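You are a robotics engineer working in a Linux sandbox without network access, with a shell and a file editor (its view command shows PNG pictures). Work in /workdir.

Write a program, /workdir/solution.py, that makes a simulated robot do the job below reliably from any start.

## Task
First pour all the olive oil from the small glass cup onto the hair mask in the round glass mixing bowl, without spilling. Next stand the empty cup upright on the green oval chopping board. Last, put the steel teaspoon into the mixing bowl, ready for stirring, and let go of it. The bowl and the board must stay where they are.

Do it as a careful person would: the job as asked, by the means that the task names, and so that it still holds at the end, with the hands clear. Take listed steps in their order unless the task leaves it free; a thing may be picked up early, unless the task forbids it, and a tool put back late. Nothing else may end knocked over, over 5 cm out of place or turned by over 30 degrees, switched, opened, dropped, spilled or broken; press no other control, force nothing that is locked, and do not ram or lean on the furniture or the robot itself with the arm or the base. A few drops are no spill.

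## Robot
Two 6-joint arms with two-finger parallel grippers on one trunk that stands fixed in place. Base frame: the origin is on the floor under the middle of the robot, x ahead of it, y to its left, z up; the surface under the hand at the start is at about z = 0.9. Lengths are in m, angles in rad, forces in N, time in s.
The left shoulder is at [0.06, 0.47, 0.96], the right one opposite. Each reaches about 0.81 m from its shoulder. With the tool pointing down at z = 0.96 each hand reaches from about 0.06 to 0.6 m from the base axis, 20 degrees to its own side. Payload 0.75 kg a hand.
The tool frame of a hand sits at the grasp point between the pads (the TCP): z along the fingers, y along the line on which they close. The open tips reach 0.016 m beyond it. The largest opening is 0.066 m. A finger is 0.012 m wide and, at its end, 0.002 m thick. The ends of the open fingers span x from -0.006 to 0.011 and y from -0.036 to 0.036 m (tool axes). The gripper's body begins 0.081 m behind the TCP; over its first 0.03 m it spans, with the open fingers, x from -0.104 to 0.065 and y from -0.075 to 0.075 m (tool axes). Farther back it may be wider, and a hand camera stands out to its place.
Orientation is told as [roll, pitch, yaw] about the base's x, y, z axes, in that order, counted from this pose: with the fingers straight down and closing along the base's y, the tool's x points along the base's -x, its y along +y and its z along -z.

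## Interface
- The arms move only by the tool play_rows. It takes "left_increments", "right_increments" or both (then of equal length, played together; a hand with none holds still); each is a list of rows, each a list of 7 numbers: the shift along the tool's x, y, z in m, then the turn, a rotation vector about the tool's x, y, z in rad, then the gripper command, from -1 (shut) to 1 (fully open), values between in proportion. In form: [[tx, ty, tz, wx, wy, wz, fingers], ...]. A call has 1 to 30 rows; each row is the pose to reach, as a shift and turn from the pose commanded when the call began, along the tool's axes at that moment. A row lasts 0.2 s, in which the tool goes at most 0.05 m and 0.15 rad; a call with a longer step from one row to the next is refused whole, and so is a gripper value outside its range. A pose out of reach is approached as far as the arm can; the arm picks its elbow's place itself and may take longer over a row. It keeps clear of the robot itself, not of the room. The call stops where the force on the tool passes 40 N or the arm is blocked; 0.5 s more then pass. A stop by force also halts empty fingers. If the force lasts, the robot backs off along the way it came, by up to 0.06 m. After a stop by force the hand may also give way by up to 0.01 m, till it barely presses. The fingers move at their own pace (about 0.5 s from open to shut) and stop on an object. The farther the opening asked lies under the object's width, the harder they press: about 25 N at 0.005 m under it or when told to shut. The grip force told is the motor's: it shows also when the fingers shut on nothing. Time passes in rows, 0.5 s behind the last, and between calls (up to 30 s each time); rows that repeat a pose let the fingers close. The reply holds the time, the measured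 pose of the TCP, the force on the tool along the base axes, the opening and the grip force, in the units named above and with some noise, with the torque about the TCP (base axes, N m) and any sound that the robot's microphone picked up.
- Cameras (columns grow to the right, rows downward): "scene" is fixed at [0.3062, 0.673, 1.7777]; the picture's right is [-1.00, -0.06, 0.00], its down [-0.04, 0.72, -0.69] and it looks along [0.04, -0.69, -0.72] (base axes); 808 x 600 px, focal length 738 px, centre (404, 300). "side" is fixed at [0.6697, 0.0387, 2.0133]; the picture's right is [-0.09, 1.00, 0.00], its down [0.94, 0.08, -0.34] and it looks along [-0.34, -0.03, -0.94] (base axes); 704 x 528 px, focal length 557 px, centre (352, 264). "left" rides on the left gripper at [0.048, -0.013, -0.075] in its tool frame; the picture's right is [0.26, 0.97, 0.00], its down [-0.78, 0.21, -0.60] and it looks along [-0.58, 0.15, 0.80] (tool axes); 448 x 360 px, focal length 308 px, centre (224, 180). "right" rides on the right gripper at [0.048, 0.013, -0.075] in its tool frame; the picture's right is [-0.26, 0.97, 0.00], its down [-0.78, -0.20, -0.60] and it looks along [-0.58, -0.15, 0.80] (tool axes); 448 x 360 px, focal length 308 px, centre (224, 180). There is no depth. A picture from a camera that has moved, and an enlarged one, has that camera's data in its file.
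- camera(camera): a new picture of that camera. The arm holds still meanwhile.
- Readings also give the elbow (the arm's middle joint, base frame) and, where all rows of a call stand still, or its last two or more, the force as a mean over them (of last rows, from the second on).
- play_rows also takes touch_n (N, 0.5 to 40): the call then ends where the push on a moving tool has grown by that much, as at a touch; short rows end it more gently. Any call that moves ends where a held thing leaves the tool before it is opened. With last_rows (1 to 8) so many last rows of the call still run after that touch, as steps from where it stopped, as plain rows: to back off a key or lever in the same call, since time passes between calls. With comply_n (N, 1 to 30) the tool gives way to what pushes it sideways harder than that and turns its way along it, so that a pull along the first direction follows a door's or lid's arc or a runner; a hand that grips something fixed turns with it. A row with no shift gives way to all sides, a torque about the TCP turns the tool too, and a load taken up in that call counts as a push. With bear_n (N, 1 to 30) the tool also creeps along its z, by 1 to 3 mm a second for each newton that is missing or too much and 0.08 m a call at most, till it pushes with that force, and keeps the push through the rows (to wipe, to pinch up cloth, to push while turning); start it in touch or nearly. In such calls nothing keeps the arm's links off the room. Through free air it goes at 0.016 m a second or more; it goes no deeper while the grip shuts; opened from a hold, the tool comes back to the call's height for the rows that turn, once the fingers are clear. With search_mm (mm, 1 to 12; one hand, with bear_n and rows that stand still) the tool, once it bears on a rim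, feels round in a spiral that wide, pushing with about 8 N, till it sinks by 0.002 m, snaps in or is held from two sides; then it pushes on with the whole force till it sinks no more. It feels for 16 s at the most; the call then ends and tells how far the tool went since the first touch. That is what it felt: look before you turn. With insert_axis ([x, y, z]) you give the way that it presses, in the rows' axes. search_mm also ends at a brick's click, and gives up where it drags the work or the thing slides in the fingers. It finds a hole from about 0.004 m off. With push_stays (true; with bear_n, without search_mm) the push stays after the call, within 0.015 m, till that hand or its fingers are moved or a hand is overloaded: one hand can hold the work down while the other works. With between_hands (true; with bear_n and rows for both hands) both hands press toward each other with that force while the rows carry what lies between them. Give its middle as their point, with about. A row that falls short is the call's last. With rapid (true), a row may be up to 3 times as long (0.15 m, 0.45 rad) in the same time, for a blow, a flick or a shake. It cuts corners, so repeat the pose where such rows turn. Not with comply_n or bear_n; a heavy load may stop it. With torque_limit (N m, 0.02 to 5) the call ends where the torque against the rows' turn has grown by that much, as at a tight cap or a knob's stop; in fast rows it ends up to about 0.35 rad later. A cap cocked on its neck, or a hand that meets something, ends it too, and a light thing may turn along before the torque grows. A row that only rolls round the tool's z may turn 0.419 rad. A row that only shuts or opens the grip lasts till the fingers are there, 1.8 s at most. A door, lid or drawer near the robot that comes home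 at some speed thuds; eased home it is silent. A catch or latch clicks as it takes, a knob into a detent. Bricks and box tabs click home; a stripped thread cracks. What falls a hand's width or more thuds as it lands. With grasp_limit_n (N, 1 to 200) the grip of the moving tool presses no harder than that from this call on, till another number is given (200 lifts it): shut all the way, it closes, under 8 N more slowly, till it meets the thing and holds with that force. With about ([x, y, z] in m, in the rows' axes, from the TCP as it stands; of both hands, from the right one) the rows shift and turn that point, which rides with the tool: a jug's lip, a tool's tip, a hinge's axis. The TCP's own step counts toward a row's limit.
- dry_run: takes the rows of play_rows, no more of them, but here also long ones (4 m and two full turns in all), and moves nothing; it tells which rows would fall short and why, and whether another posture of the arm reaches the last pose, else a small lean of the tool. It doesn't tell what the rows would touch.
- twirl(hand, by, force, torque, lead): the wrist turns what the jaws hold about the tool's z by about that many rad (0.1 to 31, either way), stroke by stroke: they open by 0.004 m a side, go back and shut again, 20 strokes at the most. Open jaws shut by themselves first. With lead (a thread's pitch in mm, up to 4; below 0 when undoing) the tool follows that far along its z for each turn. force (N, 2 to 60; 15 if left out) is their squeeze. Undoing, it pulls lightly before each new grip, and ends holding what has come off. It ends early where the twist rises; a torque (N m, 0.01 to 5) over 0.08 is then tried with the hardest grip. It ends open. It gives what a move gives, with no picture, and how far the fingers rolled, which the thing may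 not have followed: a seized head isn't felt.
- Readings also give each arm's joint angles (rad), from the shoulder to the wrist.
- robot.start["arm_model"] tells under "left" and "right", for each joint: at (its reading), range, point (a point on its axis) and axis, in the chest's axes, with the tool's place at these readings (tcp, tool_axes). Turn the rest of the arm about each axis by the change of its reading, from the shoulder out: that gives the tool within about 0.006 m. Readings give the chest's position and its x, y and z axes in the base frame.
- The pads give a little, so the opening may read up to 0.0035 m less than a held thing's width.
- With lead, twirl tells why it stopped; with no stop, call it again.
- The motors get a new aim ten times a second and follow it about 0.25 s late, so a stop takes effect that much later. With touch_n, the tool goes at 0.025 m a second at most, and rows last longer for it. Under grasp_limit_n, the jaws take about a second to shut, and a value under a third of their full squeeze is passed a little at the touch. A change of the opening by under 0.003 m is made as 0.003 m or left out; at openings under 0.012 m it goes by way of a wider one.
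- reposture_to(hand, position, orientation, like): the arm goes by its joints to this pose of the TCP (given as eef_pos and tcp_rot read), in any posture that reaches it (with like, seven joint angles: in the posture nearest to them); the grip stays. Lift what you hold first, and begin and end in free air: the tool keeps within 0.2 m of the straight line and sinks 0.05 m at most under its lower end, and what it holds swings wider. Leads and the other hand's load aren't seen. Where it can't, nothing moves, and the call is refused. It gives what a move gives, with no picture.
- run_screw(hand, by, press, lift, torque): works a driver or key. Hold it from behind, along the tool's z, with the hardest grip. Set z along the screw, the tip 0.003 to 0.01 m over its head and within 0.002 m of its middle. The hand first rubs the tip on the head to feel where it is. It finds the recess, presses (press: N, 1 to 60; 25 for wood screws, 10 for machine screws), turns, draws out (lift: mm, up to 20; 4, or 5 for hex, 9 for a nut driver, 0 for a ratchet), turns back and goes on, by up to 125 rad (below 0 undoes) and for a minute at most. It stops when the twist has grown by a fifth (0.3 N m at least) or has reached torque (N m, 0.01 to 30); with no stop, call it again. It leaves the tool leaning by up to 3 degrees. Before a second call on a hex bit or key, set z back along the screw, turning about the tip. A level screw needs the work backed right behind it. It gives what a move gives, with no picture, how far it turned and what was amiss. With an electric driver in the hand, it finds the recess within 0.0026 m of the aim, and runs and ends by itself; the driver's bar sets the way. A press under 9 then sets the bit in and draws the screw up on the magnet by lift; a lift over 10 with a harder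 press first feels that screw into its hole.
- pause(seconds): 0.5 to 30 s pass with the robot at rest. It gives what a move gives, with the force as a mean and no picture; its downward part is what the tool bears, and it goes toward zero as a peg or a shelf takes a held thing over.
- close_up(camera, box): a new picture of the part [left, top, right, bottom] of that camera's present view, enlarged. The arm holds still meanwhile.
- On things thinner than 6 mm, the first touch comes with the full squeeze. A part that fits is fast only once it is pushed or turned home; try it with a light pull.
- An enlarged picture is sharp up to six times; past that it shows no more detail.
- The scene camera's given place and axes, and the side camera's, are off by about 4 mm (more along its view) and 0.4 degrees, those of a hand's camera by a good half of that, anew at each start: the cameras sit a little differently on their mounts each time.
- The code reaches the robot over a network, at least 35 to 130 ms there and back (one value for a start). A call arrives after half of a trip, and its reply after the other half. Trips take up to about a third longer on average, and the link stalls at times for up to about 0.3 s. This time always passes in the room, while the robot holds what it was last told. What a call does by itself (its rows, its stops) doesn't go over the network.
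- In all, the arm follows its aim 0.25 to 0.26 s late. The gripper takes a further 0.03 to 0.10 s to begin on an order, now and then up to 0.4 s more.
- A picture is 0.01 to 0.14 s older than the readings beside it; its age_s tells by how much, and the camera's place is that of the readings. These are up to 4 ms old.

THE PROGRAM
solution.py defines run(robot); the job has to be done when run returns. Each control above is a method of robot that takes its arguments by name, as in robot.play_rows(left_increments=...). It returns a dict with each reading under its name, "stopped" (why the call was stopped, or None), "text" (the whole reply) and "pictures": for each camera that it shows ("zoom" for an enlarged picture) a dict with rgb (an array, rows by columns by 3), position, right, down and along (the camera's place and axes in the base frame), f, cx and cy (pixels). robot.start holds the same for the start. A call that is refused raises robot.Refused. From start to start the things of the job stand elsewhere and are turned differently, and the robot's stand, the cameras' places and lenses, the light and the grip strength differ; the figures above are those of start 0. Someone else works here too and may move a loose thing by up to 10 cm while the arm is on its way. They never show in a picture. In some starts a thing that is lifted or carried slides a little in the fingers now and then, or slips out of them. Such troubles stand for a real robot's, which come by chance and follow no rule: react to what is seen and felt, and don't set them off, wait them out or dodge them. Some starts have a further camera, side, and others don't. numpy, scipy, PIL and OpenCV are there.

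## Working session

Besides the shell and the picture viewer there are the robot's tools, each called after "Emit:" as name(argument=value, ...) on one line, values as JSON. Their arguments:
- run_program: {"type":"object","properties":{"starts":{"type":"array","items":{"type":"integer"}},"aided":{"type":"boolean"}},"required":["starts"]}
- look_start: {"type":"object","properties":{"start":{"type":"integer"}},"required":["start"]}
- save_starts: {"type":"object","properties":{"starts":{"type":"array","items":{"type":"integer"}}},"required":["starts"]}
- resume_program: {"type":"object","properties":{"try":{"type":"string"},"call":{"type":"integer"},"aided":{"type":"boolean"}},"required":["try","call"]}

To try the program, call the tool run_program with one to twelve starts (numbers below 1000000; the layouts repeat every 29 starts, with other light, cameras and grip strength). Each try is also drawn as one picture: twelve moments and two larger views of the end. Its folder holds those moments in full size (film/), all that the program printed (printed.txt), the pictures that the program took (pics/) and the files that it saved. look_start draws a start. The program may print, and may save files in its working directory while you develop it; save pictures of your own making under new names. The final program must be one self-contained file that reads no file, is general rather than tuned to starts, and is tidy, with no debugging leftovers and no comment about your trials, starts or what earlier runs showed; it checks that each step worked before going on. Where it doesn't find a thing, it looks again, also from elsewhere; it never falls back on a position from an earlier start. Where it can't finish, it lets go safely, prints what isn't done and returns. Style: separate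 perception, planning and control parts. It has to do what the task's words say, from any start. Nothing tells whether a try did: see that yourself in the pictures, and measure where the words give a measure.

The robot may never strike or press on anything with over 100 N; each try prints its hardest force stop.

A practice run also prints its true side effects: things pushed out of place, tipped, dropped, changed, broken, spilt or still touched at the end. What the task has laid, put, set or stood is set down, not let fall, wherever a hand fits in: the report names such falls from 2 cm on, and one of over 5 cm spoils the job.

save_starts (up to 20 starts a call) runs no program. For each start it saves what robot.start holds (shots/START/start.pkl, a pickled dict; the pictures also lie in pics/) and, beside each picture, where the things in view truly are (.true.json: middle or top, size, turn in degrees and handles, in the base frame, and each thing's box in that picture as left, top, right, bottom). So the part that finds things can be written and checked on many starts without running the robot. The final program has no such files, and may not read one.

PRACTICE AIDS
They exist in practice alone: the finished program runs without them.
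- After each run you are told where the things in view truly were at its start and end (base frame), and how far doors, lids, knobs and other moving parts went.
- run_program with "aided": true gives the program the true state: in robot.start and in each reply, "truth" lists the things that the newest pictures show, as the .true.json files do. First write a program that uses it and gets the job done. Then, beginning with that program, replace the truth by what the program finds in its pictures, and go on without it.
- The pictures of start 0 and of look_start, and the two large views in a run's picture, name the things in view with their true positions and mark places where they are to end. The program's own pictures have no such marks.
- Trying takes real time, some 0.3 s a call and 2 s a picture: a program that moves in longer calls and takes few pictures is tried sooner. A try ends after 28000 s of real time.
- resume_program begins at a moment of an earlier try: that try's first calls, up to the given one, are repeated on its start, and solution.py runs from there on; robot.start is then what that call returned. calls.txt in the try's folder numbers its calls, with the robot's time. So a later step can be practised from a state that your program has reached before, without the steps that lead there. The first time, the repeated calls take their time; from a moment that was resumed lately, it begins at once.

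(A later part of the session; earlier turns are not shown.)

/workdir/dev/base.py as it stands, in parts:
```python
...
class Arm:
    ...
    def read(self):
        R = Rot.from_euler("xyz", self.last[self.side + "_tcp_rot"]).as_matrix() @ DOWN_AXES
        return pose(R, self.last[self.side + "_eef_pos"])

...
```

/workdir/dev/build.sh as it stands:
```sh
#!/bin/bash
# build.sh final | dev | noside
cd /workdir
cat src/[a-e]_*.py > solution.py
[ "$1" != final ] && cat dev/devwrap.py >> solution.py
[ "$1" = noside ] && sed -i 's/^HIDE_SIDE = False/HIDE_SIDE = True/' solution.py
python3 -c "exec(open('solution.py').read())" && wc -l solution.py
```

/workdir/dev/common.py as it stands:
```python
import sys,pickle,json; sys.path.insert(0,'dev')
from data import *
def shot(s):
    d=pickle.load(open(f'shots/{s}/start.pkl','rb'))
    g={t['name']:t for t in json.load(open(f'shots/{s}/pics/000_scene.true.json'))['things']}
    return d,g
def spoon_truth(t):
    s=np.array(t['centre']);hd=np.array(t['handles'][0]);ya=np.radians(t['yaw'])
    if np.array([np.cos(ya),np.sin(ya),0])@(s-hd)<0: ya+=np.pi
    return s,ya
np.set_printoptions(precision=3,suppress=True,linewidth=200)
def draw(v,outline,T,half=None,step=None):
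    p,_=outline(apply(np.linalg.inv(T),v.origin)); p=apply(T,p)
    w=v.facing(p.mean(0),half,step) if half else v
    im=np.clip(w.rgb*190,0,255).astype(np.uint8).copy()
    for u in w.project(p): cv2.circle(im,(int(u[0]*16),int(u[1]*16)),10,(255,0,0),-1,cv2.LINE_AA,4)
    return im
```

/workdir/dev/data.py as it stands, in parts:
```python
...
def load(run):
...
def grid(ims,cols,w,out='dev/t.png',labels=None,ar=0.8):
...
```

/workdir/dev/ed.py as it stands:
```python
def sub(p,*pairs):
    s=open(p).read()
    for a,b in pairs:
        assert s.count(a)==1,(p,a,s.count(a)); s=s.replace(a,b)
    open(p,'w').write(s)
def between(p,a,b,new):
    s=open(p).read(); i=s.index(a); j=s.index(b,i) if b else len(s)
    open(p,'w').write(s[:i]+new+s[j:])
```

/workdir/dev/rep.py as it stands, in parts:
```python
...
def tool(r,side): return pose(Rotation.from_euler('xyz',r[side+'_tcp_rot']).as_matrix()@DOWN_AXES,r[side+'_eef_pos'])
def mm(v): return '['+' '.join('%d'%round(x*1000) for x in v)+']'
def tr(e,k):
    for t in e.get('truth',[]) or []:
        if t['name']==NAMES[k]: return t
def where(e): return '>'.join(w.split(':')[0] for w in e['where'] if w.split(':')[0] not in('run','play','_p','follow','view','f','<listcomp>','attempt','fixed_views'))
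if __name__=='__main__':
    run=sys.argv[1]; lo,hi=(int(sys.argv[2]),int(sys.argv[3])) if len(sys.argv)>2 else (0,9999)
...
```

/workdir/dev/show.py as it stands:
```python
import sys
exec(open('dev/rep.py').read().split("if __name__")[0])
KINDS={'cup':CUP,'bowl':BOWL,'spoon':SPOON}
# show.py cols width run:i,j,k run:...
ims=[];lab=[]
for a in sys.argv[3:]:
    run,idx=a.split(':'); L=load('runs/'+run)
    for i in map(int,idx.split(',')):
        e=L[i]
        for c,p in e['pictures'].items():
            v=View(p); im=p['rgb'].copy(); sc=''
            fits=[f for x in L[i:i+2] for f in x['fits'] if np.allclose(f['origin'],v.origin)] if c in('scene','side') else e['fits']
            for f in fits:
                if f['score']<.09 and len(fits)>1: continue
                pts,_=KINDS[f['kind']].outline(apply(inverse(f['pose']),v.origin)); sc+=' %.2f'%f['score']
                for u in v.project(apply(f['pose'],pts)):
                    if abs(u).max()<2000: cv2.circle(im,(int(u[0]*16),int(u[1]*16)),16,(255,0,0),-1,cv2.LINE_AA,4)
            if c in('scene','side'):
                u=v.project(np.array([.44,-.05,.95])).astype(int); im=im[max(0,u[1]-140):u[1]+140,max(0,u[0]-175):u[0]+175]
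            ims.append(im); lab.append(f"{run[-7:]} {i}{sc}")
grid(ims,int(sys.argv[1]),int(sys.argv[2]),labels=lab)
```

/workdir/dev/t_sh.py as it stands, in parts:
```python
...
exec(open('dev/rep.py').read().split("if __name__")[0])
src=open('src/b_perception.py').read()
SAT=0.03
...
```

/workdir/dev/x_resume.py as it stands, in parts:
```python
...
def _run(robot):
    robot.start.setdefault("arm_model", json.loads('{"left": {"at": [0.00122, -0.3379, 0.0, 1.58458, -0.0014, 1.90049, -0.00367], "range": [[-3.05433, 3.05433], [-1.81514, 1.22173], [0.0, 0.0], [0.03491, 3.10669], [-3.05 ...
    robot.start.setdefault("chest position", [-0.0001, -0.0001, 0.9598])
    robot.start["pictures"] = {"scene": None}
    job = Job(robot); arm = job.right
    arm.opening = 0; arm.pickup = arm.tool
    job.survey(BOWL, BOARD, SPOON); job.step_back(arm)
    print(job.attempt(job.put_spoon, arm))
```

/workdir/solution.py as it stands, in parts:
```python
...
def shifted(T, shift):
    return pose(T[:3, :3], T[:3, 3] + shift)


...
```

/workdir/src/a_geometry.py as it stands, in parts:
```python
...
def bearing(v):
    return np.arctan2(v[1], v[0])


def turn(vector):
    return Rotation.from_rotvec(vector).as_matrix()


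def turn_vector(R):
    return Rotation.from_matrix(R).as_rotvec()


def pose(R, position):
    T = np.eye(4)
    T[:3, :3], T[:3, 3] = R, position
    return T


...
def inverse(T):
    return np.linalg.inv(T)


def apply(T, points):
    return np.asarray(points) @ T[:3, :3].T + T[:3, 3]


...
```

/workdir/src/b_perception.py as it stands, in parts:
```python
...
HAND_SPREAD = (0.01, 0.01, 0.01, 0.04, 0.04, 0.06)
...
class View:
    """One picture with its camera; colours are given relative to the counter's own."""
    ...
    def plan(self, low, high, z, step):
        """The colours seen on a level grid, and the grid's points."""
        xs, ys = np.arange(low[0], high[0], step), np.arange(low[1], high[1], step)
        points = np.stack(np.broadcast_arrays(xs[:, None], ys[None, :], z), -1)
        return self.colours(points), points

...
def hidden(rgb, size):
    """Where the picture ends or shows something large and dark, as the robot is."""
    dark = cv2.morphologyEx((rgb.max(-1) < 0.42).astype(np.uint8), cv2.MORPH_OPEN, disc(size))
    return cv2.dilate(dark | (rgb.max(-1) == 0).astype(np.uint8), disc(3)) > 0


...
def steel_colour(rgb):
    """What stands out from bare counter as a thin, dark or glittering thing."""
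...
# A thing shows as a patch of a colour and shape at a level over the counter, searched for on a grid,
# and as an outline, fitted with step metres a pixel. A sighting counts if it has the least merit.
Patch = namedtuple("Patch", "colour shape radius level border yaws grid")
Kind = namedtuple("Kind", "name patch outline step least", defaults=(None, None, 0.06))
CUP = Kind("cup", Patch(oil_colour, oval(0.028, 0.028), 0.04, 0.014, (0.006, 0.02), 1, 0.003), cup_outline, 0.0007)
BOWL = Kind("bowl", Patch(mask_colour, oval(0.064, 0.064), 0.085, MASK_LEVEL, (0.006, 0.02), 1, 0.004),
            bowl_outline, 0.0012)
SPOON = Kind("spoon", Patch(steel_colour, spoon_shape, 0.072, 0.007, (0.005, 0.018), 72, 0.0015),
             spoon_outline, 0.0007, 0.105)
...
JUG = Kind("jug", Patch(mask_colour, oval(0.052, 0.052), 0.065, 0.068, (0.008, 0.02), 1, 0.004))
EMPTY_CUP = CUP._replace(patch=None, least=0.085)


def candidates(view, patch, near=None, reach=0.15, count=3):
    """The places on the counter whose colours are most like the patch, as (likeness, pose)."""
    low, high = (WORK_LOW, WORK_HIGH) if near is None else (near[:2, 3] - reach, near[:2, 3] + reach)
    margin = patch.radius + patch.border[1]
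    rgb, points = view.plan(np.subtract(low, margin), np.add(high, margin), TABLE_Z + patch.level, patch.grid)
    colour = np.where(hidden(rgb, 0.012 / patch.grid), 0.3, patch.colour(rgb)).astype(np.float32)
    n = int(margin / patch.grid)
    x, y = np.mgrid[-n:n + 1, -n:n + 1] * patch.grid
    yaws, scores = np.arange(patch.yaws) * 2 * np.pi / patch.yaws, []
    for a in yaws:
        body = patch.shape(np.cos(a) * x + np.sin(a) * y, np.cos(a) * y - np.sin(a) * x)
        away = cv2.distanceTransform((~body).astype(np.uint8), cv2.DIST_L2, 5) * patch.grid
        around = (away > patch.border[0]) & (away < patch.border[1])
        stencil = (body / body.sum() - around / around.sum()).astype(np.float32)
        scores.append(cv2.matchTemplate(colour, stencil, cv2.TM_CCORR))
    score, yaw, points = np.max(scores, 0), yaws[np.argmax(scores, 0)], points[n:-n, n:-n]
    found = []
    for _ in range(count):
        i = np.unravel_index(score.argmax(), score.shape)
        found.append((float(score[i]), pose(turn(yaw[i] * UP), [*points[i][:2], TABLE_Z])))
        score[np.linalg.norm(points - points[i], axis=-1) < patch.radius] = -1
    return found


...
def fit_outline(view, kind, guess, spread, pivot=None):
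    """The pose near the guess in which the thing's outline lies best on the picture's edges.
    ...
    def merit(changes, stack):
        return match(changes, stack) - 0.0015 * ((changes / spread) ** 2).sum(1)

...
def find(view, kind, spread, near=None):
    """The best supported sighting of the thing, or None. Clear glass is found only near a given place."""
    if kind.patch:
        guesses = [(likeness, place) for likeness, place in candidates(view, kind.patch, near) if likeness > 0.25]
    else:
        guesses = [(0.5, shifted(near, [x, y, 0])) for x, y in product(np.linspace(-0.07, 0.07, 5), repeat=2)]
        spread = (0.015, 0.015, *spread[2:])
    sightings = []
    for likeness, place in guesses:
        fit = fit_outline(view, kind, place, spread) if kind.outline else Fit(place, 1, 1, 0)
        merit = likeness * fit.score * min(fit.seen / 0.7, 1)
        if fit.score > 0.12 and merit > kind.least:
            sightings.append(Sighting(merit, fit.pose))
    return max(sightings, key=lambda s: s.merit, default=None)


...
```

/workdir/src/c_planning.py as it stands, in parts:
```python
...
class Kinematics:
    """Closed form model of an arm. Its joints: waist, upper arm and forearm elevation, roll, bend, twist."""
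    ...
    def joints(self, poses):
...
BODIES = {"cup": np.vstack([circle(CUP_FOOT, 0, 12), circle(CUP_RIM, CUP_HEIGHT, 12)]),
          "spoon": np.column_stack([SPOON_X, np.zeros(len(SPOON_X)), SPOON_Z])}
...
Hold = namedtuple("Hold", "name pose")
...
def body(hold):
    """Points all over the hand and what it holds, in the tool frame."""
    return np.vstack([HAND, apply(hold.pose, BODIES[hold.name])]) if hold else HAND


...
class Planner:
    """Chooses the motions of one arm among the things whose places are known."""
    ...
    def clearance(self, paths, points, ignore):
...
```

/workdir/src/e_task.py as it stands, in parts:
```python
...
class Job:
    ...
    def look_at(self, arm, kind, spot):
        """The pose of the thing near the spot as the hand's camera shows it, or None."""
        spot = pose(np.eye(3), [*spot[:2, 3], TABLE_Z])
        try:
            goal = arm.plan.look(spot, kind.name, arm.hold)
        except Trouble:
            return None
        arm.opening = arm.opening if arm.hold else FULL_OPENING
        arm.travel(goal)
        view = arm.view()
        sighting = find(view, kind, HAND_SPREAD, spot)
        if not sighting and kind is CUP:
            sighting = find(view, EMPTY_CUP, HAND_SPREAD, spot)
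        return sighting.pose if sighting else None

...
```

```bash
cd /workdir; python3 dev/rep.py 026_start106 11 40 | cut -c1-200; python3 dev/show.py 3 500 026_start106:12,14,17,20
```

```text
11 pproach_spoon>sight>look_at>travel  t152 [382 -182 1051] lag[0 1 -10] w66.0 Fz6 | [462 -114 907] tilt 13 z[897 918]
12 spoon>approach_spoon>sight>look_at right {spoon 0.15 1.00 [473 -103 896] d[7 3 -4] r[5 5 1]} {spoon 0.11 0.59 [416 -190 905] d[-9 -5 5] r[0 1 3]} {spoon 0.14 1.00 [537 -34 883] d[10 10 -17] r[-2  0
13 >approach_spoon>sight>spots>travel  t157 [304 -472 1156] lag[-4 2 4] w66.0 Fz-2 | [462 -114 907] tilt 13 z[897 918]
14 >approach_spoon>sight>spots>survey scene {spoon 0.20 1.00 [456 -115 900] d[2 -2 0] r[0 0 2]} {spoon 0.14 1.00 [536 -397 898] d[0 9 -2] r[ 0  0 -2]}
15 pproach_spoon>sight>look_at>travel  t162 [382 -185 1049] lag[0 4 -8] w66.0 Fz6 | [462 -114 907] tilt 13 z[897 918]
16 spoon>approach_spoon>sight>look_at right {spoon 0.12 1.00 [459 -106 898] d[-7 0 -2] r[-2 -2  1]} {spoon 0.12 0.61 [417 -190 903] d[-8 -6 3] r[0 0 3]} {spoon 0.15 1.00 [533 -37 887] d[8 8 -13] r[-2 
17 pproach_spoon>sight>look_at>travel  t164 [306 -264 1039] lag[-3 0 2] w66.0 Fz4 | [462 -114 907] tilt 13 z[897 918]
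18 spoon>approach_spoon>sight>look_at right {spoon 0.11 1.00 [458 -103 895] d[-5 1 -5] r[ 0  2 -4]}
19 pproach_spoon>sight>look_at>travel  t167 [432 -253 1045] lag[2 3 -4] w66.0 Fz-7 | [462 -114 907] tilt 13 z[897 918]
20 spoon>approach_spoon>sight>look_at right {spoon 0.18 1.00 [465 -104 887] d[-1 5 -13] r[ 0  0 -5]} {spoon 0.15 0.44 [424 -202 905] d[-14 -12 5] r[-1  1 -1]} {spoon 0.17 0.94 [587 -322 885] d[-7 -16 
21 pproach_spoon>sight>look_at>travel  t169 [391 -175 1045] lag[1 5 -4] w66.0 Fz-7 | [462 -114 907] tilt 13 z[897 918]
22 spoon>approach_spoon>sight>look_at right {spoon 0.13 1.00 [470 -97 880] d[5 10 -20] r[ 3 -1 -1]} {spoon 0.13 0.51 [400 -180 914] d[-13 -4 14] r[ 1 -1  0]} {spoon 0.11 0.67 [603 -193 879] d[0 4 -21]
23 pproach_spoon>sight>look_at>travel  t172 [322 -131 1034] lag[-2 2 7] w66.0 Fz4 | [462 -114 907] tilt 13 z[897 918]
24 spoon>approach_spoon>sight>look_at right {spoon 0.17 0.89 [472 -99 895] d[8 2 -5] r[6 4 0]} {spoon 0.11 0.90 [487 -35 883] d[3 -13 -17] r[ 2  1 -6]}
25 pproach_spoon>sight>look_at>travel  t175 [445 -120 1045] lag[2 2 -4] w66.0 Fz-9 | [462 -114 907] tilt 13 z[897 918]
26 spoon>approach_spoon>sight>look_at right {spoon 0.11 0.85 [662 -37 886] d[-7 6 -14] r[-1  0 -5]} {spoon 0.11 1.00 [526 -39 878] d[-12 8 -22] r[-4 -2  6]} {spoon 0.10 0.39 [614 -187 920] d[1 2 20] r
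27 pproach_spoon>sight>look_at>travel  t179 [290 -386 1042] lag[-3 2 -1] w66.0 Fz6 | [462 -114 907] tilt 13 z[897 918]
28 spoon>approach_spoon>sight>look_at right {spoon 0.31 0.38 [506 -451 888] d[12 -5 -12] r[ 0  7 -1]} {spoon 0.11 0.80 [407 -449 896] d[9 1 -4] r[ 0  1 -3]} {spoon 0.14 0.64 [337 -453 888] d[11 -3 -12
29 pproach_spoon>sight>look_at>travel  t182 [421 -377 1044] lag[2 2 -3] w66.0 Fz-4 | [462 -114 907] tilt 13 z[897 918]
30 spoon>approach_spoon>sight>look_at right {spoon 0.14 0.87 [498 -455 885] d[10 -3 -15] r[ 2 -1  3]} {spoon 0.18 0.87 [593 -317 880] d[-2 -3 -20] r[-5  6  7]} {spoon 0.11 0.45 [572 -492 908] d[7 -6 8
31 pproach_spoon>sight>look_at>travel  t187 [331 9 1043] lag[0 4 -2] w66.0 Fz-8 | [462 -114 907] tilt 13 z[897 918]
32 spoon>approach_spoon>sight>look_at right {spoon 0.22 0.48 [359 206 909] d[3 13 9] r[-5  1  5]}
33 pproach_spoon>sight>look_at>travel  t190 [443 5 1028] lag[2 2 -3] w66.0 Fz-9 | [462 -114 907] tilt 13 z[897 918]
34 spoon>approach_spoon>sight>look_at right {spoon 0.17 0.61 [675 22 892] d[6 8 -8] r[2 3 3]} {spoon 0.15 1.00 [582 73 888] d[9 5 -12] r[-2  6 10]} {spoon 0.15 1.00 [579 151 890] d[7 10 -10] r[ 4  6 -
35 pproach_spoon>sight>look_at>travel  t196 [284 -492 1041] lag[-3 2 0] w66.0 Fz6 | [462 -114 907] tilt 13 z[897 918]
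36 spoon>approach_spoon>sight>look_at right {spoon 0.14 1.00 [529 -513 907] d[0 -14 7] r[-2  0  5]} {spoon 0.14 1.00 [493 -457 894] d[23 -1 -6] r[ 0  5 -2]} {spoon 0.10 1.00 [405 -459 883] d[10 1 -17]
37 pproach_spoon>sight>look_at>travel  t199 [418 -495 1042] lag[3 2 -1] w66.0 Fz-5 | [462 -114 907] tilt 13 z[897 918]
38 spoon>approach_spoon>sight>look_at right {spoon 0.11 1.00 [539 -530 927] d[10 -16 27] r[0 1 3]} {spoon 0.17 0.77 [491 -460 889] d[10 0 -11] r[ 0 -2  2]} {spoon 0.20 0.47 [556 -402 906] d[7 20 6] r[
```

View /workdir/runs/026_start106/film.png

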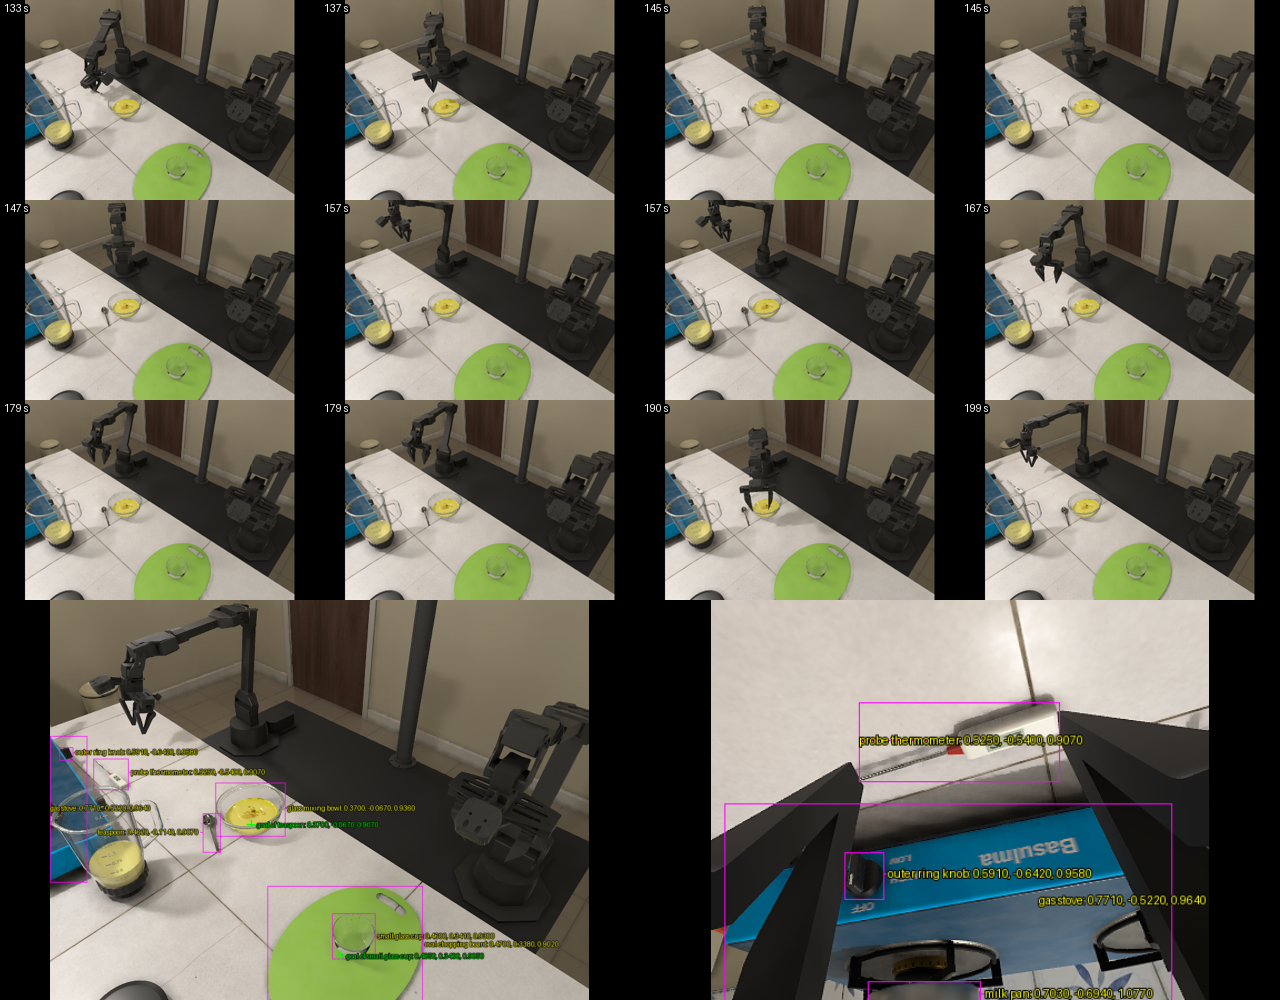

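```bash
cd /workdir; cat > dev/t_lk.py <<'E'
import sys
exec(open('dev/rep.py').read().split("if __name__")[0])
ims=[];lab=[]
for a in sys.argv[1:]:
    run,idx=a.split(':'); L=load('runs/'+run)
    for i in map(int,idx.split(',')):
        e=L[i]; v=View(e['pictures']['right']); t=[tr(x,'spoon') for x in L[:i+1] if tr(x,'spoon')][-1]
        near=pose(np.eye(3),[*t['centre'][:2],.9]); c=candidates(v,SPOON.patch,near)
        print(i,t['centre'],t['yaw'],t['tilt'],[(round(l,2),mm(p[:2,3]),round(np.degrees(bearing(p[:3,0]))),round(fit_outline(v,SPOON,p,HAND_SPREAD).score,2)) for l,p in c])
        rgb,_=v.plan(near[:2,3]-.11,near[:2,3]+.11,.907,.0007); ims.append(np.clip(rgb*170,0,255).astype(np.uint8)); lab.append(str(i))
        rgb,_=v.plan(near[:2,3]-.11,near[:2,3]+.11,.907,.0015); s=np.where(hidden(rgb,8),.3,steel_colour(rgb)); ims.append(np.repeat((s*255).astype(np.uint8)[...,None],3,2)); lab.append('')
grid(ims,4,330,labels=lab)
E
python3 dev/t_lk.py 026_start106:12,20,24 025_start106:12
```

```text
12 [0.462, -0.114, 0.907] -114.0 13 [(0.59, '[465 -106]', -115, 0.15), (0.48, '[425 -184]', 60, 0.11), (0.35, '[528 -43]', 180, 0.14)]
20 [0.462, -0.114, 0.907] -114.0 13 [(0.59, '[467 -108]', -110, 0.18), (0.48, '[438 -189]', 70, 0.16), (0.37, '[611 -51]', 50, 0.2)]
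24 [0.462, -0.114, 0.907] -114.0 13 [(0.58, '[464 -100]', -110, 0.17), (0.45, '[420 -168]', 45, 0.08), (0.43, '[483 -22]', -85, 0.11)]
12 [0.494, -0.118, 0.907] 176.0 5 [(0.79, '[503 -109]', 175, 0.15), (0.53, '[413 -119]', 15, 0.14), (0.36, '[454 -56]', -85, 0.17)]
```

View /workdir/dev/t.png

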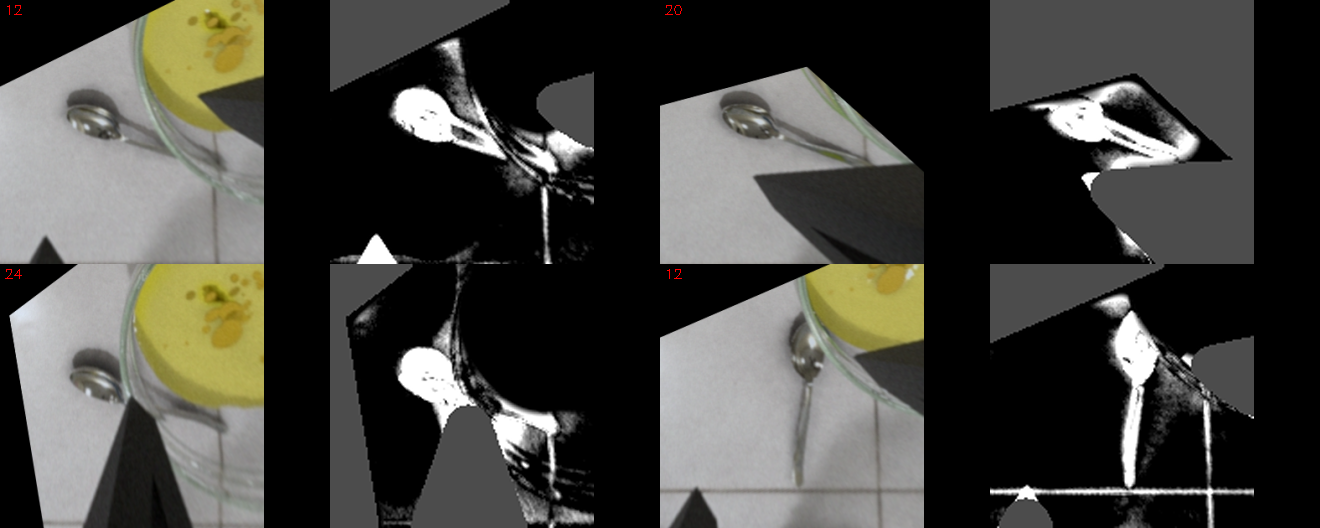

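```bash
cd /workdir; cat > dev/t_fp.py <<'E'
import sys,glob
from multiprocessing import Pool
exec(open('dev/rep.py').read().split("if __name__")[0])
def one(d):
    try: L=load(d)
    except Exception as ex: return []
    out=[]
    for i,e in enumerate(L):
        if not any(f['kind']=='spoon' for f in e.get('fits',[])): continue
        w=where(e)
        if not (w.endswith('look_at') or w.endswith('survey')): continue
        ts=[tr(x,'spoon') for x in L[:i+1] if tr(x,'spoon')]
        if not ts: continue
        t=ts[-1]
        for f in e['fits']:
            if f['kind']!='spoon': continue
            cam=[c for x in L[max(0,i-1):i+1] for c,p in x['pictures'].items() if np.allclose(p['position'],f['origin'])]
            pic=[p for x in L[max(0,i-1):i+1] for c,p in x['pictures'].items() if np.allclose(p['position'],f['origin'])]
            if not pic or 'rgb' not in pic[0]: continue
            v=View(pic[0]); c=candidates(v,SPOON.patch,f['guess'],0.003,1)[0][0]
            m=c*f['score']*min(f['seen']/.7,1) if f['score']>.12 else 0
            dy=(np.degrees(bearing(f['pose'][:3,0]))-t['yaw']+90)%180-90
            true=np.linalg.norm(f['pose'][:2,3]-t['centre'][:2])<.035 and abs(dy)<20
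            out.append((cam[0]=='right',bool(true),round(m,3),d[5:],i,mm(f['pose'][:2,3])))
    return out
if __name__=='__main__':
    R=[r for o in Pool(2).map(one,sorted(glob.glob('runs/019_*')+glob.glob('runs/02*'))) for r in o]
    for hand in (False,True):
        T=sorted(r[2:] for r in R if r[0]==hand and r[1]); F=sorted((r[2:] for r in R if r[0]==hand and not r[1]),reverse=True)
        print('hand' if hand else 'fixed',len(T),len(F)); print(' true low',T[:10]); print(' false high',F[:12])
E
time python3 dev/t_fp.py
```

```text
fixed 207 525
 true low [(0, '019_start45', 171, '[439 -145]'), (0, '019_start45', 192, '[441 -139]'), (0, '019_start45', 217, '[445 -130]'), (0, '019_start47', 62, '[369 -304]'), (0, '019_start47', 206, '[365 -299]'), (0, '019_start47', 284, '[358 -316]'), (0, '020_start49', 330, '[449 -137]'), (0.067, '019_start46', 41, '[426 -179]'), (np.float64(0.071), '020_start46', 38, '[403 -169]'), (np.float64(0.08), '019_start49', 29, '[394 -251]')]
 false high [(np.float64(0.149), '019_start47', 161, '[328 -450]'), (np.float64(0.113), '020_start49', 247, '[495 -343]'), (np.float64(0.112), '020_start49', 330, '[394 -395]'), (np.float64(0.101), '020_start47', 260, '[291 -583]'), (0.099, '022_start105', 103, '[501 -523]'), (0.095, '022_start105', 63, '[499 -522]'), (np.float64(0.092), '019_start47', 233, '[295 -567]'), (0.089, '020_start49', 6, '[465 -325]'), (np.float64(0.085), '020_start47', 260, '[300 -291]'), (0.082, '022_start106', 73, '[536 -398]'), (0.081, '022_start106', 113, '[536 -397]'), (0.081, '022_start106', 89, '[536 -398]')]
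hand 137 349
 true low [(0, '019_start49', 95, '[400 -76]'), (0, '022_start104', 84, '[320 -177]'), (0, '026_start106', 16, '[459 -106]'), (0, '026_start106', 18, '[458 -103]'), (np.float64(0.058), '019_start49', 91, '[415 -76]'), (0.078, '019_start49', 89, '[398 -74]'), (0.079, '026_start106', 22, '[470 -97]'), (0.08, '019_start49', 84, '[397 -77]'), (0.088, '026_start106', 12, '[473 -103]'), (0.097, '026_start106', 24, '[472 -99]')]
 false high [(0.118, '020_start47', 8, '[554 -408]'), (0.11, '019_start47', 8, '[550 -400]'), (0.091, '020_start45', 109, '[521 -159]'), (0.09, '019_start46', 216, '[467 -61]'), (0.087, '019_start49', 107, '[490 -462]'), (0.087, '019_start46', 334, '[327 -62]'), (0.086, '021_start62', 72, '[563 -314]'), (0.084, '026_start106', 38, '[491 -460]'), (0.081, '020_start46', 157, '[477 -51]'), (0.08, '026_start106', 20, '[587 -322]'), (0.08, '020_start47', 299, '[552 -188]'), (0.08, '020_start46', 118, '[469 -55]')]
real	1m5.768s
user	1m57.730s
sys	0m1.389s
```

```bash
cd /workdir; python3 - <<'E'
exec(open('dev/ed.py').read())
sub('src/b_perception.py',
('''# and as an outline, fitted with step metres a pixel. A sighting counts if it has the least merit.
''','''# and as an outline, fitted with step metres a pixel. A sighting counts if it has the least merit
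# and lies within reach of the place, if any, at which the thing is expected.
'''),
('''Kind = namedtuple("Kind", "name patch outline step least", defaults=(None, None, 0.06))''','''Kind = namedtuple("Kind", "name patch outline step least reach", defaults=(None, None, 0.06, 0.15))'''),
('''EMPTY_CUP = CUP._replace(patch=None, least=0.085)
''','''EMPTY_CUP = CUP._replace(patch=None, least=0.085, reach=0.07)
SPOON_BEHIND_GLASS = SPOON._replace(least=0.07, reach=0.025)
FAINT = {CUP: EMPTY_CUP, SPOON: SPOON_BEHIND_GLASS}
'''),
('''def candidates(view, patch, near=None, reach=0.15, count=3):''','''def candidates(view, patch, near=None, reach=None, count=3):'''),
('''        guesses = [(likeness, place) for likeness, place in candidates(view, kind.patch, near) if likeness > 0.25]
    else:
        guesses = [(0.5, shifted(near, [x, y, 0])) for x, y in product(np.linspace(-0.07, 0.07, 5), repeat=2)]
''','''        guesses = [guess for guess in candidates(view, kind.patch, near, kind.reach) if guess[0] > 0.25]
    else:
        offsets = np.linspace(-kind.reach, kind.reach, 5)
        guesses = [(0.5, shifted(near, [x, y, 0])) for x, y in product(offsets, offsets)]
'''))
sub('src/e_task.py',('''        if not sighting and kind is CUP:
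            sighting = find(view, EMPTY_CUP, HAND_SPREAD, spot)
''','''        if not sighting and kind in FAINT:
            sighting = find(view, FAINT[kind], HAND_SPREAD, spot)
'''))
E
sed -i 's/candidates(v,SPOON.patch,near)/candidates(v,SPOON.patch,near,.15)/' dev/t_lk.py
dev/build.sh noside && cat dev/x_resume.py >> solution.py
```

```text
1222 solution.py
```

Emit:
resume_program(try="026_start106", call=1, aided=true)

```text
start 106: the program ran to its end; ended at 211 s after 167 calls; force stops 0; side effects: none; picture: runs/027_start106/film.png
truly, at the start (base frame, m): small glass cup middle [0.39, 0.144, 0.925], turned -144.0 degrees; glass mixing bowl middle [0.37, -0.067, 0.936], turned 127.0 degrees; green chopping board top [0.485, 0.34, 0.905], turned 0.0 degrees; teaspoon middle [0.409, -0.296, 0.907], turned -74.0 degrees; oval chopping board middle [0.47, 0.338, 0.902], turned 0.0 degrees; probe thermometer middle [0.525, -0.54, 0.907], turned -90.0 degrees; outer ring knob middle [0.591, -0.642, 0.958], turned to 0.0 degrees (shut 0.0, open 150.0); piece of avocado middle [0.571, 0.616, 0.917], turned -150.0 degrees; inner ring knob middle [0.621, -0.344, 0.958], turned to 0.0 degrees (shut 0.0, open 150.0); piece of avocado middle [0.565, 0.663, 0.915], turned -70.0 degrees; piece of avocado middle [0.622, 0.605, 0.917], turned 60.0 degrees; side plate middle [0.6, 0.64, 0.91], turned -90.0 degrees; piece of avocado middle [0.605, 0.645, 0.917], turned -15.0 degrees
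truly, at the end (base frame, m): small glass cup middle [0.39, 0.144, 0.925], turned -144.0 degrees; glass mixing bowl middle [0.355, -0.037, 0.936], turned 124.0 degrees; green chopping board top [0.485, 0.34, 0.905], turned 0.0 degrees; teaspoon middle [0.376, 0.001, 0.949], turned -128.0 degrees; probe thermometer middle [0.525, -0.54, 0.907], turned -90.0 degrees; oval chopping board middle [0.47, 0.338, 0.902], turned 0.0 degrees; outer ring knob middle [0.591, -0.642, 0.958], turned to 0.0 degrees (shut 0.0, open 150.0); piece of avocado middle [0.571, 0.616, 0.917], turned -150.0 degrees; inner ring knob middle [0.621, -0.344, 0.958], turned to 0.0 degrees (shut 0.0, open 150.0); piece of avocado middle [0.565, 0.663, 0.915], turned -70.0 degrees; piece of avocado middle [0.622, 0.605, 0.917], turned 60.0 degrees; side plate middle [0.6, 0.64, 0.91], turned -90.0 degrees; piece of avocado middle [0.605, 0.645, 0.917], turned -15.0 degrees
truly, parts that move: outer ring knob turns from 0 (shut) to 150 (open) degrees: 0 at the start, 0 to 0 on the way, 0 at the end; inner ring knob turns from 0 (shut) to 150 (open) degrees: 0 at the start, 0 to 0 on the way, 0 at the end; right cupboard door turns from 0 (shut) to 108 (open) degrees: 0 at the start, 0 to 0 on the way, 0 at the end
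trouble at 41 the spoon slipped out of the fingers
trouble at 74 the fingers did not close on the spoon as they should
trouble at 103 the spoon lay too close to other things
trouble at 121 the spoon is not where it was expected
None
```

```bash
cd /workdir; head -3 runs/026_start106/calls.txt; wc -l runs/026_start106/calls.txt; python3 - <<'E'
exec(open('dev/rep.py').read().split("if __name__")[0])
L=pickle.load(open('runs/027_start106/log.pkl','rb')); last=None
for i,e in enumerate(L):
    t=tr(e,'bowl')
    if t and t['centre']!=last: print(i,t['centre'],where(e)); last=t['centre']
E
python3 dev/rep.py 027_start106 40 125 | grep -v 'touch_down\|spoon_in_bowl\|look_at' | cut -c1-170
```

```text
1 0.1 s camera
2 6.0 s play_rows
3 6.1 s camera
126 runs/026_start106/calls.txt
0 [0.37, -0.067, 0.936] 
41 [0.355, -0.037, 0.936] _run>put_spoon>lean_spoon>carry
40 un>put_spoon>take_spoon>check_hold right {spoon 0.38 0.36 [412 -285 940] d[2 2 -2] r[ 5  1 -1]}
41 _run>put_spoon>lean_spoon>carry  t51 [385 -36 1063] lag[0 0 0] w0.0 Fz3 STOP | [435 -130 905] tilt 175 z[892 919] the spoon slipped out of the fingers
42 _run>step_back>release>set_fingers  t53 [386 -37 1063] lag[-1 0 0] w32.0 Fz0 | [434 -130 908] tilt 176 z[897 919]
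47 _run>put_spoon>survey scene {bowl 0.17 0.94 [350 -34 975] d[1 -1 5] r[0 0 4]} {spoon 0.13 1.00 [429 -120 900] d[3 5 0] r[ 0  0 -2]} {spoon 0.11 1.00 [351 -172 901] d[2
54 n>take_spoon>approach_spoon>travel  t68 [424 -127 1030] lag[0 2 -5] w66.0 Fz-8 | [434 -130 908] tilt 176 z[897 919]
55 >take_spoon>approach_spoon>recheck right {spoon 0.18 0.61 [434 -123 900] d[-3 -8 0] r[0 0 1]}
56 ut_spoon>take_spoon>approach_spoon  t70 [443 -118 985] lag[-1 -1 -5] w32.0 Fz5 | [434 -130 908] tilt 176 z[897 919]
57 on>take_spoon>approach_spoon>reach  t72 [443 -120 950] lag[-2 -2 -10] w32.0 Fz5 | [434 -130 908] tilt 176 z[897 919]
58 on>take_spoon>approach_spoon>reach  t72 [443 -121 945] lag[-2 -2 -10] w32.0 Fz4 | [434 -130 908] tilt 176 z[897 919]
59 >take_spoon>approach_spoon>recheck right {spoon 0.19 0.68 [437 -122 899] d[3 1 -1] r[-1  3  1]}
60 on>take_spoon>approach_spoon>reach  t75 [456 -109 923] lag[-1 0 -5] w32.0 Fz-3 | [434 -130 908] tilt 176 z[897 919]
61 on>take_spoon>approach_spoon>reach  t76 [457 -106 926] lag[-2 0 -3] w32.0 Fz-4 | [434 -130 908] tilt 176 z[897 919]
62 t_spoon>take_spoon>straddle_handle right
63 ake_spoon>straddle_handle>sidestep  t77 [458 -106 926] lag[0 -1 -3] w32.0 Fz-0 | [434 -130 908] tilt 176 z[897 919]
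64 ake_spoon>straddle_handle>sidestep  t78 [459 -108 926] lag[1 -1 -3] w32.0 Fz-1 | [434 -130 908] tilt 176 z[897 919]
73 t_spoon>take_spoon>straddle_handle right
74 spoon>take_spoon>grasp>set_fingers  t87 [460 -106 917] lag[-1 -3 -9] w0.0 Fz8 | [437 -133 915] tilt 84 z[900 930] the fingers did not close on the spoon as they should
75 _run>step_back>release>set_fingers  t89 [461 -107 917] lag[-2 -2 -9] w31.9 Fz1 | [429 -124 907] tilt 18 z[896 919]
76 _run>step_back>rise>reach  t92 [453 -115 970] lag[-1 -1 18] w32.0 Fz-8 | [429 -124 907] tilt 18 z[896 919]
77 _run>step_back>rise>reach  t93 [455 -114 997] lag[-2 -1 18] w32.0 Fz-8 | [429 -124 907] tilt 18 z[896 919]
82 _run>put_spoon>survey scene {bowl 0.15 1.00 [350 -37 971] d[1 -4 1] r[0 0 3]} {spoon 0.23 1.00 [420 -127 901] d[2 1 1] r[ 0  0 -1]} {spoon 0.14 1.00 [536 -397 898] d[0
87 n>take_spoon>approach_spoon>travel  t106 [404 -136 1030] lag[0 1 -4] w66.0 Fz-8 | [429 -124 907] tilt 18 z[896 919]
88 >take_spoon>approach_spoon>recheck right {spoon 0.17 0.91 [435 -116 898] d[8 4 -2] r[ 0  0 -1]}
89 ut_spoon>take_spoon>approach_spoon  t108 [447 -113 986] lag[1 1 -5] w32.0 Fz-2 | [429 -124 907] tilt 18 z[896 919]
90 on>take_spoon>approach_spoon>reach  t110 [450 -112 947] lag[-2 -1 -7] w32.0 Fz6 | [429 -124 907] tilt 18 z[896 919]
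91 >take_spoon>approach_spoon>recheck right {spoon 0.17 0.60 [434 -118 899] d[-1 -2 -1] r[0 0 2]}
92 on>take_spoon>approach_spoon>reach  t113 [446 -115 929] lag[-2 -1 -8] w32.0 Fz5 | [429 -124 907] tilt 18 z[896 919]
93 t_spoon>take_spoon>straddle_handle right
101 t_spoon>take_spoon>straddle_handle right
102 n>put_spoon>take_spoon>set_fingers  t121 [445 -116 922] lag[0 0 -5] w1.8 Fz1 | [435 -130 911] tilt 77 z[890 932]
103 _run>put_spoon>take_spoon>reach  t125 [404 -202 921] lag[-1 -5 -1] w1.8 Fz6 | [394 -216 910] tilt 77 z[890 931] the spoon lay too close to other things
104 _run>step_back>release>set_fingers  t127 [402 -202 921] lag[1 -6 -1] w31.3 Fz3 | [401 -222 907] tilt 12 z[897 918]
105 _run>step_back>rise>reach  t130 [403 -207 987] lag[0 -1 12] w31.9 Fz-9 | [400 -221 907] tilt 0 z[900 914]
106 _run>step_back>rise>reach  t131 [404 -205 1001] lag[-1 2 13] w31.9 Fz-8 | [400 -221 907] tilt 0 z[900 914]
111 _run>put_spoon>survey scene {bowl 0.18 0.94 [349 -35 974] d[0 -2 4] r[0 0 4]} {spoon 0.30 1.00 [392 -225 901] d[2 -2 1] r[0 0 3]} {spoon 0.14 1.00 [536 -398 897] d[0 
116 n>take_spoon>approach_spoon>travel  t144 [395 -236 1030] lag[1 1 -4] w65.8 Fz-6 | [400 -221 907] tilt 0 z[900 914]
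117 >take_spoon>approach_spoon>recheck right {spoon 0.13 0.96 [403 -212 898] d[-4 1 -2] r[1 1 0]}
118 ut_spoon>take_spoon>approach_spoon  t146 [410 -200 987] lag[0 2 -5] w31.9 Fz-3 | [400 -221 907] tilt 0 z[900 914]
119 on>take_spoon>approach_spoon>reach  t148 [412 -196 950] lag[-3 -1 -9] w31.9 Fz6 | [325 -198 907] tilt 13 z[897 918]
120 on>take_spoon>approach_spoon>reach  t149 [409 -198 943] lag[-2 -2 -5] w31.9 Fz6 | [325 -198 907] tilt 13 z[897 918]
121 >take_spoon>approach_spoon>recheck right {spoon 0.05 0.58 [395 -218 900] d[-8 -6 0] r[0 0 2]} the spoon is not where it was expected
122 _run>step_back>rise>reach  t152 [408 -198 1005] lag[-2 -1 12] w31.9 Fz-8 | [325 -198 907] tilt 13 z[897 918]
123 _run>step_back>rise>reach  t153 [408 -198 1020] lag[-1 0 14] w31.9 Fz-8 | [325 -198 907] tilt 13 z[897 918]
```

```bash
cd /workdir; cat > dev/t_cp.py <<'E'
import sys
exec(open('dev/rep.py').read().split("if __name__")[0])
L=pickle.load(open(f'runs/{sys.argv[1]}/log.pkl','rb')); i=int(sys.argv[2])
prev=[e for e in L[:i] if 'aim' in e][-1]; e=L[i]; side=e['side']
hold=Hold(*prev['hold']); f=[f for x in L[:i] for f in x['fits'] if f['kind']==hold.name][-1]; hold=Hold(hold.name,inverse(tool(prev,side))@f['pose'])
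K=Kinematics(L[0]['arm_model'][side],np.array(L[0]['chest position']))
b=[tr(x,'bowl') for x in L[:i] if tr(x,'bowl')][-1]
P=Planner(K,{'bowl':pose(np.eye(3),[*b['centre'][:2],.9])}); lag=prev['aim'][:3,3]-tool(prev,side)[:3,3]; print('lag',mm(lag),'t',prev['t'],e['t'],'rows',len(e['kw'][side+'_increments']),'known bowl',mm(prev['places']['bowl'][:3,3]))
for k,r in enumerate(e['kw'][side+'_increments']):
    T=shifted(prev['aim']@pose(turn(r[3:6]),r[:3]),-lag)
    print(k,mm(T[:3,3]),'clear %.0f'%(1000*P.clearance(T[None],body(hold),('counter',))[0]),'low',mm([apply(T@hold.pose,BODIES[hold.name])[:,2].min()]),K.joints(T[None])[0].round(2))
print(e['text'][:900])
E
python3 dev/t_cp.py 027_start106 41 | cut -c1-500; ls runs/027_start106/film
```

```text
lag [1 2 14] t 45.5 51.4 rows 22 known bowl [374 -54 905]
0 [406 -271 957] clear 53 low [942] [ 0.59  1.19 -0.3  -0.14  1.29 -1.23]
1 [405 -266 957] clear 53 low [942] [ 0.6   1.18 -0.3  -0.14  1.3  -1.2 ]
2 [405 -258 958] clear 53 low [943] [ 0.62  1.16 -0.29 -0.13  1.31 -1.16]
3 [404 -250 965] clear 45 low [949] [ 0.63  1.16 -0.26 -0.13  1.34 -1.12]
4 [403 -241 974] clear 36 low [958] [ 0.64  1.15 -0.22 -0.12  1.38 -1.08]
5 [402 -231 985] clear 27 low [967] [ 0.66  1.14 -0.18 -0.1   1.42 -1.03]
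6 [401 -219 997] clear 25 low [978] [ 0.67  1.13 -0.13 -0.08  1.47 -0.97]
7 [399 -204 1006] clear 31 low [985] [ 0.69  1.11 -0.09 -0.06  1.5  -0.9 ]
8 [397 -186 1007] clear 31 low [982] [ 0.71  1.09 -0.08 -0.02  1.49 -0.81]
9 [395 -167 1010] clear 26 low [981] [ 0.73  1.08 -0.06  0.01  1.47 -0.72]
10 [393 -150 1017] clear 30 low [983] [ 0.75  1.07 -0.04  0.05  1.44 -0.64]
11 [392 -132 1017] clear 30 low [978] [ 0.76  1.08 -0.05  0.08  1.37 -0.56]
12 [390 -116 1024] clear 24 low [980] [ 0.78  1.09 -0.04  0.1   1.32 -0.48]
13 [389 -102 1038] clear 24 low [989] [ 0.8   1.1  -0.01  0.11  1.28 -0.41]
14 [387 -89 1050] clear 26 low [997] [ 0.82  1.12  0.01  0.11  1.23 -0.34]
15 [386 -77 1059] clear 30 low [1001] [ 0.84  1.13  0.01  0.11  1.17 -0.27]
16 [385 -67 1062] clear 35 low [1001] [ 0.86  1.15 -0.    0.09  1.09 -0.21]
17 [384 -58 1062] clear 41 low [998] [ 0.88  1.16 -0.02  0.08  1.01 -0.15]
18 [383 -51 1063] clear 47 low [996] [ 0.9   1.17 -0.04  0.05  0.94 -0.11]
19 [383 -45 1066] clear 54 low [998] [ 0.91  1.18 -0.05  0.03  0.9  -0.06]
20 [382 -42 1069] clear 58 low [1000] [ 0.92  1.18 -0.04  0.02  0.88 -0.04]
21 [382 -41 1071] clear 59 low [1001] [ 0.92  1.18 -0.04  0.01  0.88 -0.03]
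t: 51.4
left_eef_pos: [0.3, 0.4704, 1.1584]
left_tcp_rot: [0.002, 0.005, -0.002]
left_contact_force: [-0.6, 0.2, 0.5]
left_torque: [0.0, 0.04, 0.04]
left_grip_width: 0.066
left_gripper_force: 0.0
left_joint angles: [0.0, -0.339, 0.0, 1.587, -0.002, 1.899, -0.003]
left_elbow: [0.0169, 0.4701, 1.2631]
right_eef_pos: [0.3854, -0.0365, 1.0633]
right_tcp_rot: [-0.01, -0.604, 0.953]
right_contact_force: [1.3, 3.5, 3.3]
right_torque: [-0.35, 0.1, -0.03]
right_grip_width: 0.0
right_gripper_force: 23.1
right_joint angles: [0.925, 0.239, 0.0, 1.363, 0.007, 0.935, -0.028]
right_elbow: [0.1381, -0.367, 1.2372]
right joints allow a turn about the tool's z of: [2.967, -2.967]
chest position: [-0.0001, -0.0001, 0.9598]
chest axes: [[1.0, 0.0, 0.0], [0.0, 1.0, 0.0], [0.0, 0.0, 1.0]]
stopped in row 22 (right hand): the held thing left the tool; the commanded pose is now the measured one
00_0s.png
01_8s.png
02_21s.png
03_44s.png
04_57s.png
05_75s.png
06_93s.png
07_109s.png
08_130s.png
09_157s.png
10_186s.png
11_211s.png
```

```bash
cd /workdir; cat > dev/t_slips.py <<'E'
import sys,glob,re
exec(open('dev/rep.py').read().split("if __name__")[0])
n=0
for d in sorted(glob.glob('runs/0*/log.pkl')):
    L=pickle.load(open(d,'rb'))
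    if 'where' not in L[-1]: continue
    n+=sum(where(e).endswith('lean_spoon>carry') for e in L)
    last=None
    for i,e in enumerate(L):
        b=tr(e,'bowl')
        if b and last and np.linalg.norm(np.subtract(b['centre'],last))>.003: print('   BOWL MOVED',d[5:-8],i,mm(np.subtract(b['centre'],last)),where(e)[-30:])
        if b: last=b['centre']
        if e.get('stopped') and 'left the tool' in e['stopped'] and 'side' in e:
            s=e['side']; T=tool(e,s); t=tr(e,'cup' if s=='left' else 'spoon')
            print(d[5:-8],i,where(e)[-24:],re.findall(r'row (\d+)',e['text']),len(e['kw'][s+'_increments']),'tcp',mm(T[:3,3]),'r',mm([np.linalg.norm(T[:2,3]-last[:2])]),'->',t and (mm(t['centre']),mm([np.linalg.norm(np.subtract(t['centre'],last)[:2])]),t['tilt']))
print(n,'carries')
E
python3 dev/t_slips.py
```

```text
008_start0 81 put_spoon>shift>reach ['10'] 10 tcp [416 -371 1002] r [287] -> ('[401 -374 907]', '[291]', 5)
   BOWL MOVED 009_start0 124 [-3 -1 0] <lambda>>put_back>carry
009_start5 82 on>take_spoon>rise>reach ['10'] 10 tcp [401 -247 978] r [160] -> ('[407 -231 907]', '[143]', 13)
010_start22 84 on>take_spoon>rise>reach ['9'] 10 tcp [439 -158 971] r [153] -> ('[438 -184 907]', '[180]', 0)
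010_start22 120 put_spoon>reach ['9'] 10 tcp [478 41 990] r [52] -> ('[480 47 954]', '[58]', 46)
012_start25 19 ring_cup_over_bowl>carry ['15'] 17 tcp [464 6 1095] r [75] -> ('[548 16 934]', '[129]', 68)
012_start28 94 _spoon>lean_spoon>travel ['9'] 16 tcp [409 -78 1071] r [99] -> ('[359 -4 907]', '[111]', 18)
018_start0 97 on>take_spoon>rise>reach ['6'] 6 tcp [362 -429 944] r [350] -> ('[367 -440 907]', '[361]', 5)
018_start25 90 on>take_spoon>rise>reach ['6'] 6 tcp [562 -272 944] r [232] -> ('[567 -281 907]', '[243]', 13)
019_start45 266 ck>take_spoon>rise>reach ['3'] 3 tcp [422 -198 956] r [203] -> ('[424 -198 907]', '[203]', 18)
   BOWL MOVED 019_start46 343 [1 3 0] _run>pick>take_spoon>reach
   BOWL MOVED 019_start46 344 [2 4 0] _run>pick>take_spoon>reach
019_start47 251 ck>take_spoon>rise>reach ['6'] 6 tcp [403 -283 938] r [165] -> ('[393 -281 907]', '[161]', 0)
020_start47 215 _run>carry ['15'] 30 tcp [372 -363 970] r [239] -> ('[377 -372 907]', '[248]', 0)
022_start105 99 on>take_spoon>rise>reach ['6'] 6 tcp [408 -365 946] r [246] -> ('[401 -358 907]', '[237]', 0)
022_start106 146 t_spoon>lean_spoon>carry ['1'] 21 tcp [406 -276 957] r [212] -> ('[404 -282 907]', '[218]', 18)
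024_start106 88 t_spoon>lean_spoon>carry ['13'] 22 tcp [393 -130 1031] r [67] -> ('[494 -118 907]', '[134]', 6)
   BOWL MOVED 027_start106 41 [-15 30 0] run>put_spoon>lean_spoon>carry
027_start106 41 t_spoon>lean_spoon>carry ['22'] 22 tcp [385 -36 1063] r [30] -> ('[435 -130 905]', '[123]', 175)
31 carries
```

```bash
cd /workdir; cat > dev/t_slide.py <<'E'
import sys,glob,re
exec(open('dev/rep.py').read().split("if __name__")[0])
R={'cup':[],'spoon':[]}
for d in sorted(glob.glob('runs/0[1-9]*/log.pkl')):
    L=pickle.load(open(d,'rb'))
    if 'where' not in L[-1]: continue
    for i,e in enumerate(L):
        w=where(e)
        if w.endswith('check_hold') and e['fits']:
            f=e['fits'][-1]; s='left' if f['kind']=='cup' else 'right'; T=tool(e,s)
            D=inverse(T)@f['pose']@inverse(f['guess'])@T
            R[f['kind']].append((round(np.degrees(turn_vector(D[:3,:3])[1])),mm(D[:3,3]),d[5:-8],i,w.split('>')[-2],round(f['score'],2)))
for k,v in R.items():
    v.sort(key=lambda r:-abs(r[0])); print(k,len(v))
    for r in v[:14]: print('  ',*r)
E
python3 dev/t_slide.py
```

```text
Traceback (most recent call last):
  File "/workdir/dev/t_slide.py", line 10, in <module>
    f=e['fits'][-1]; s='left' if f['kind']=='cup' else 'right'; T=tool(e,s)
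                                                                  ~~~~^^^^^
  File "<string>", line 5, in tool
KeyError: 'left_tcp_rot'
```

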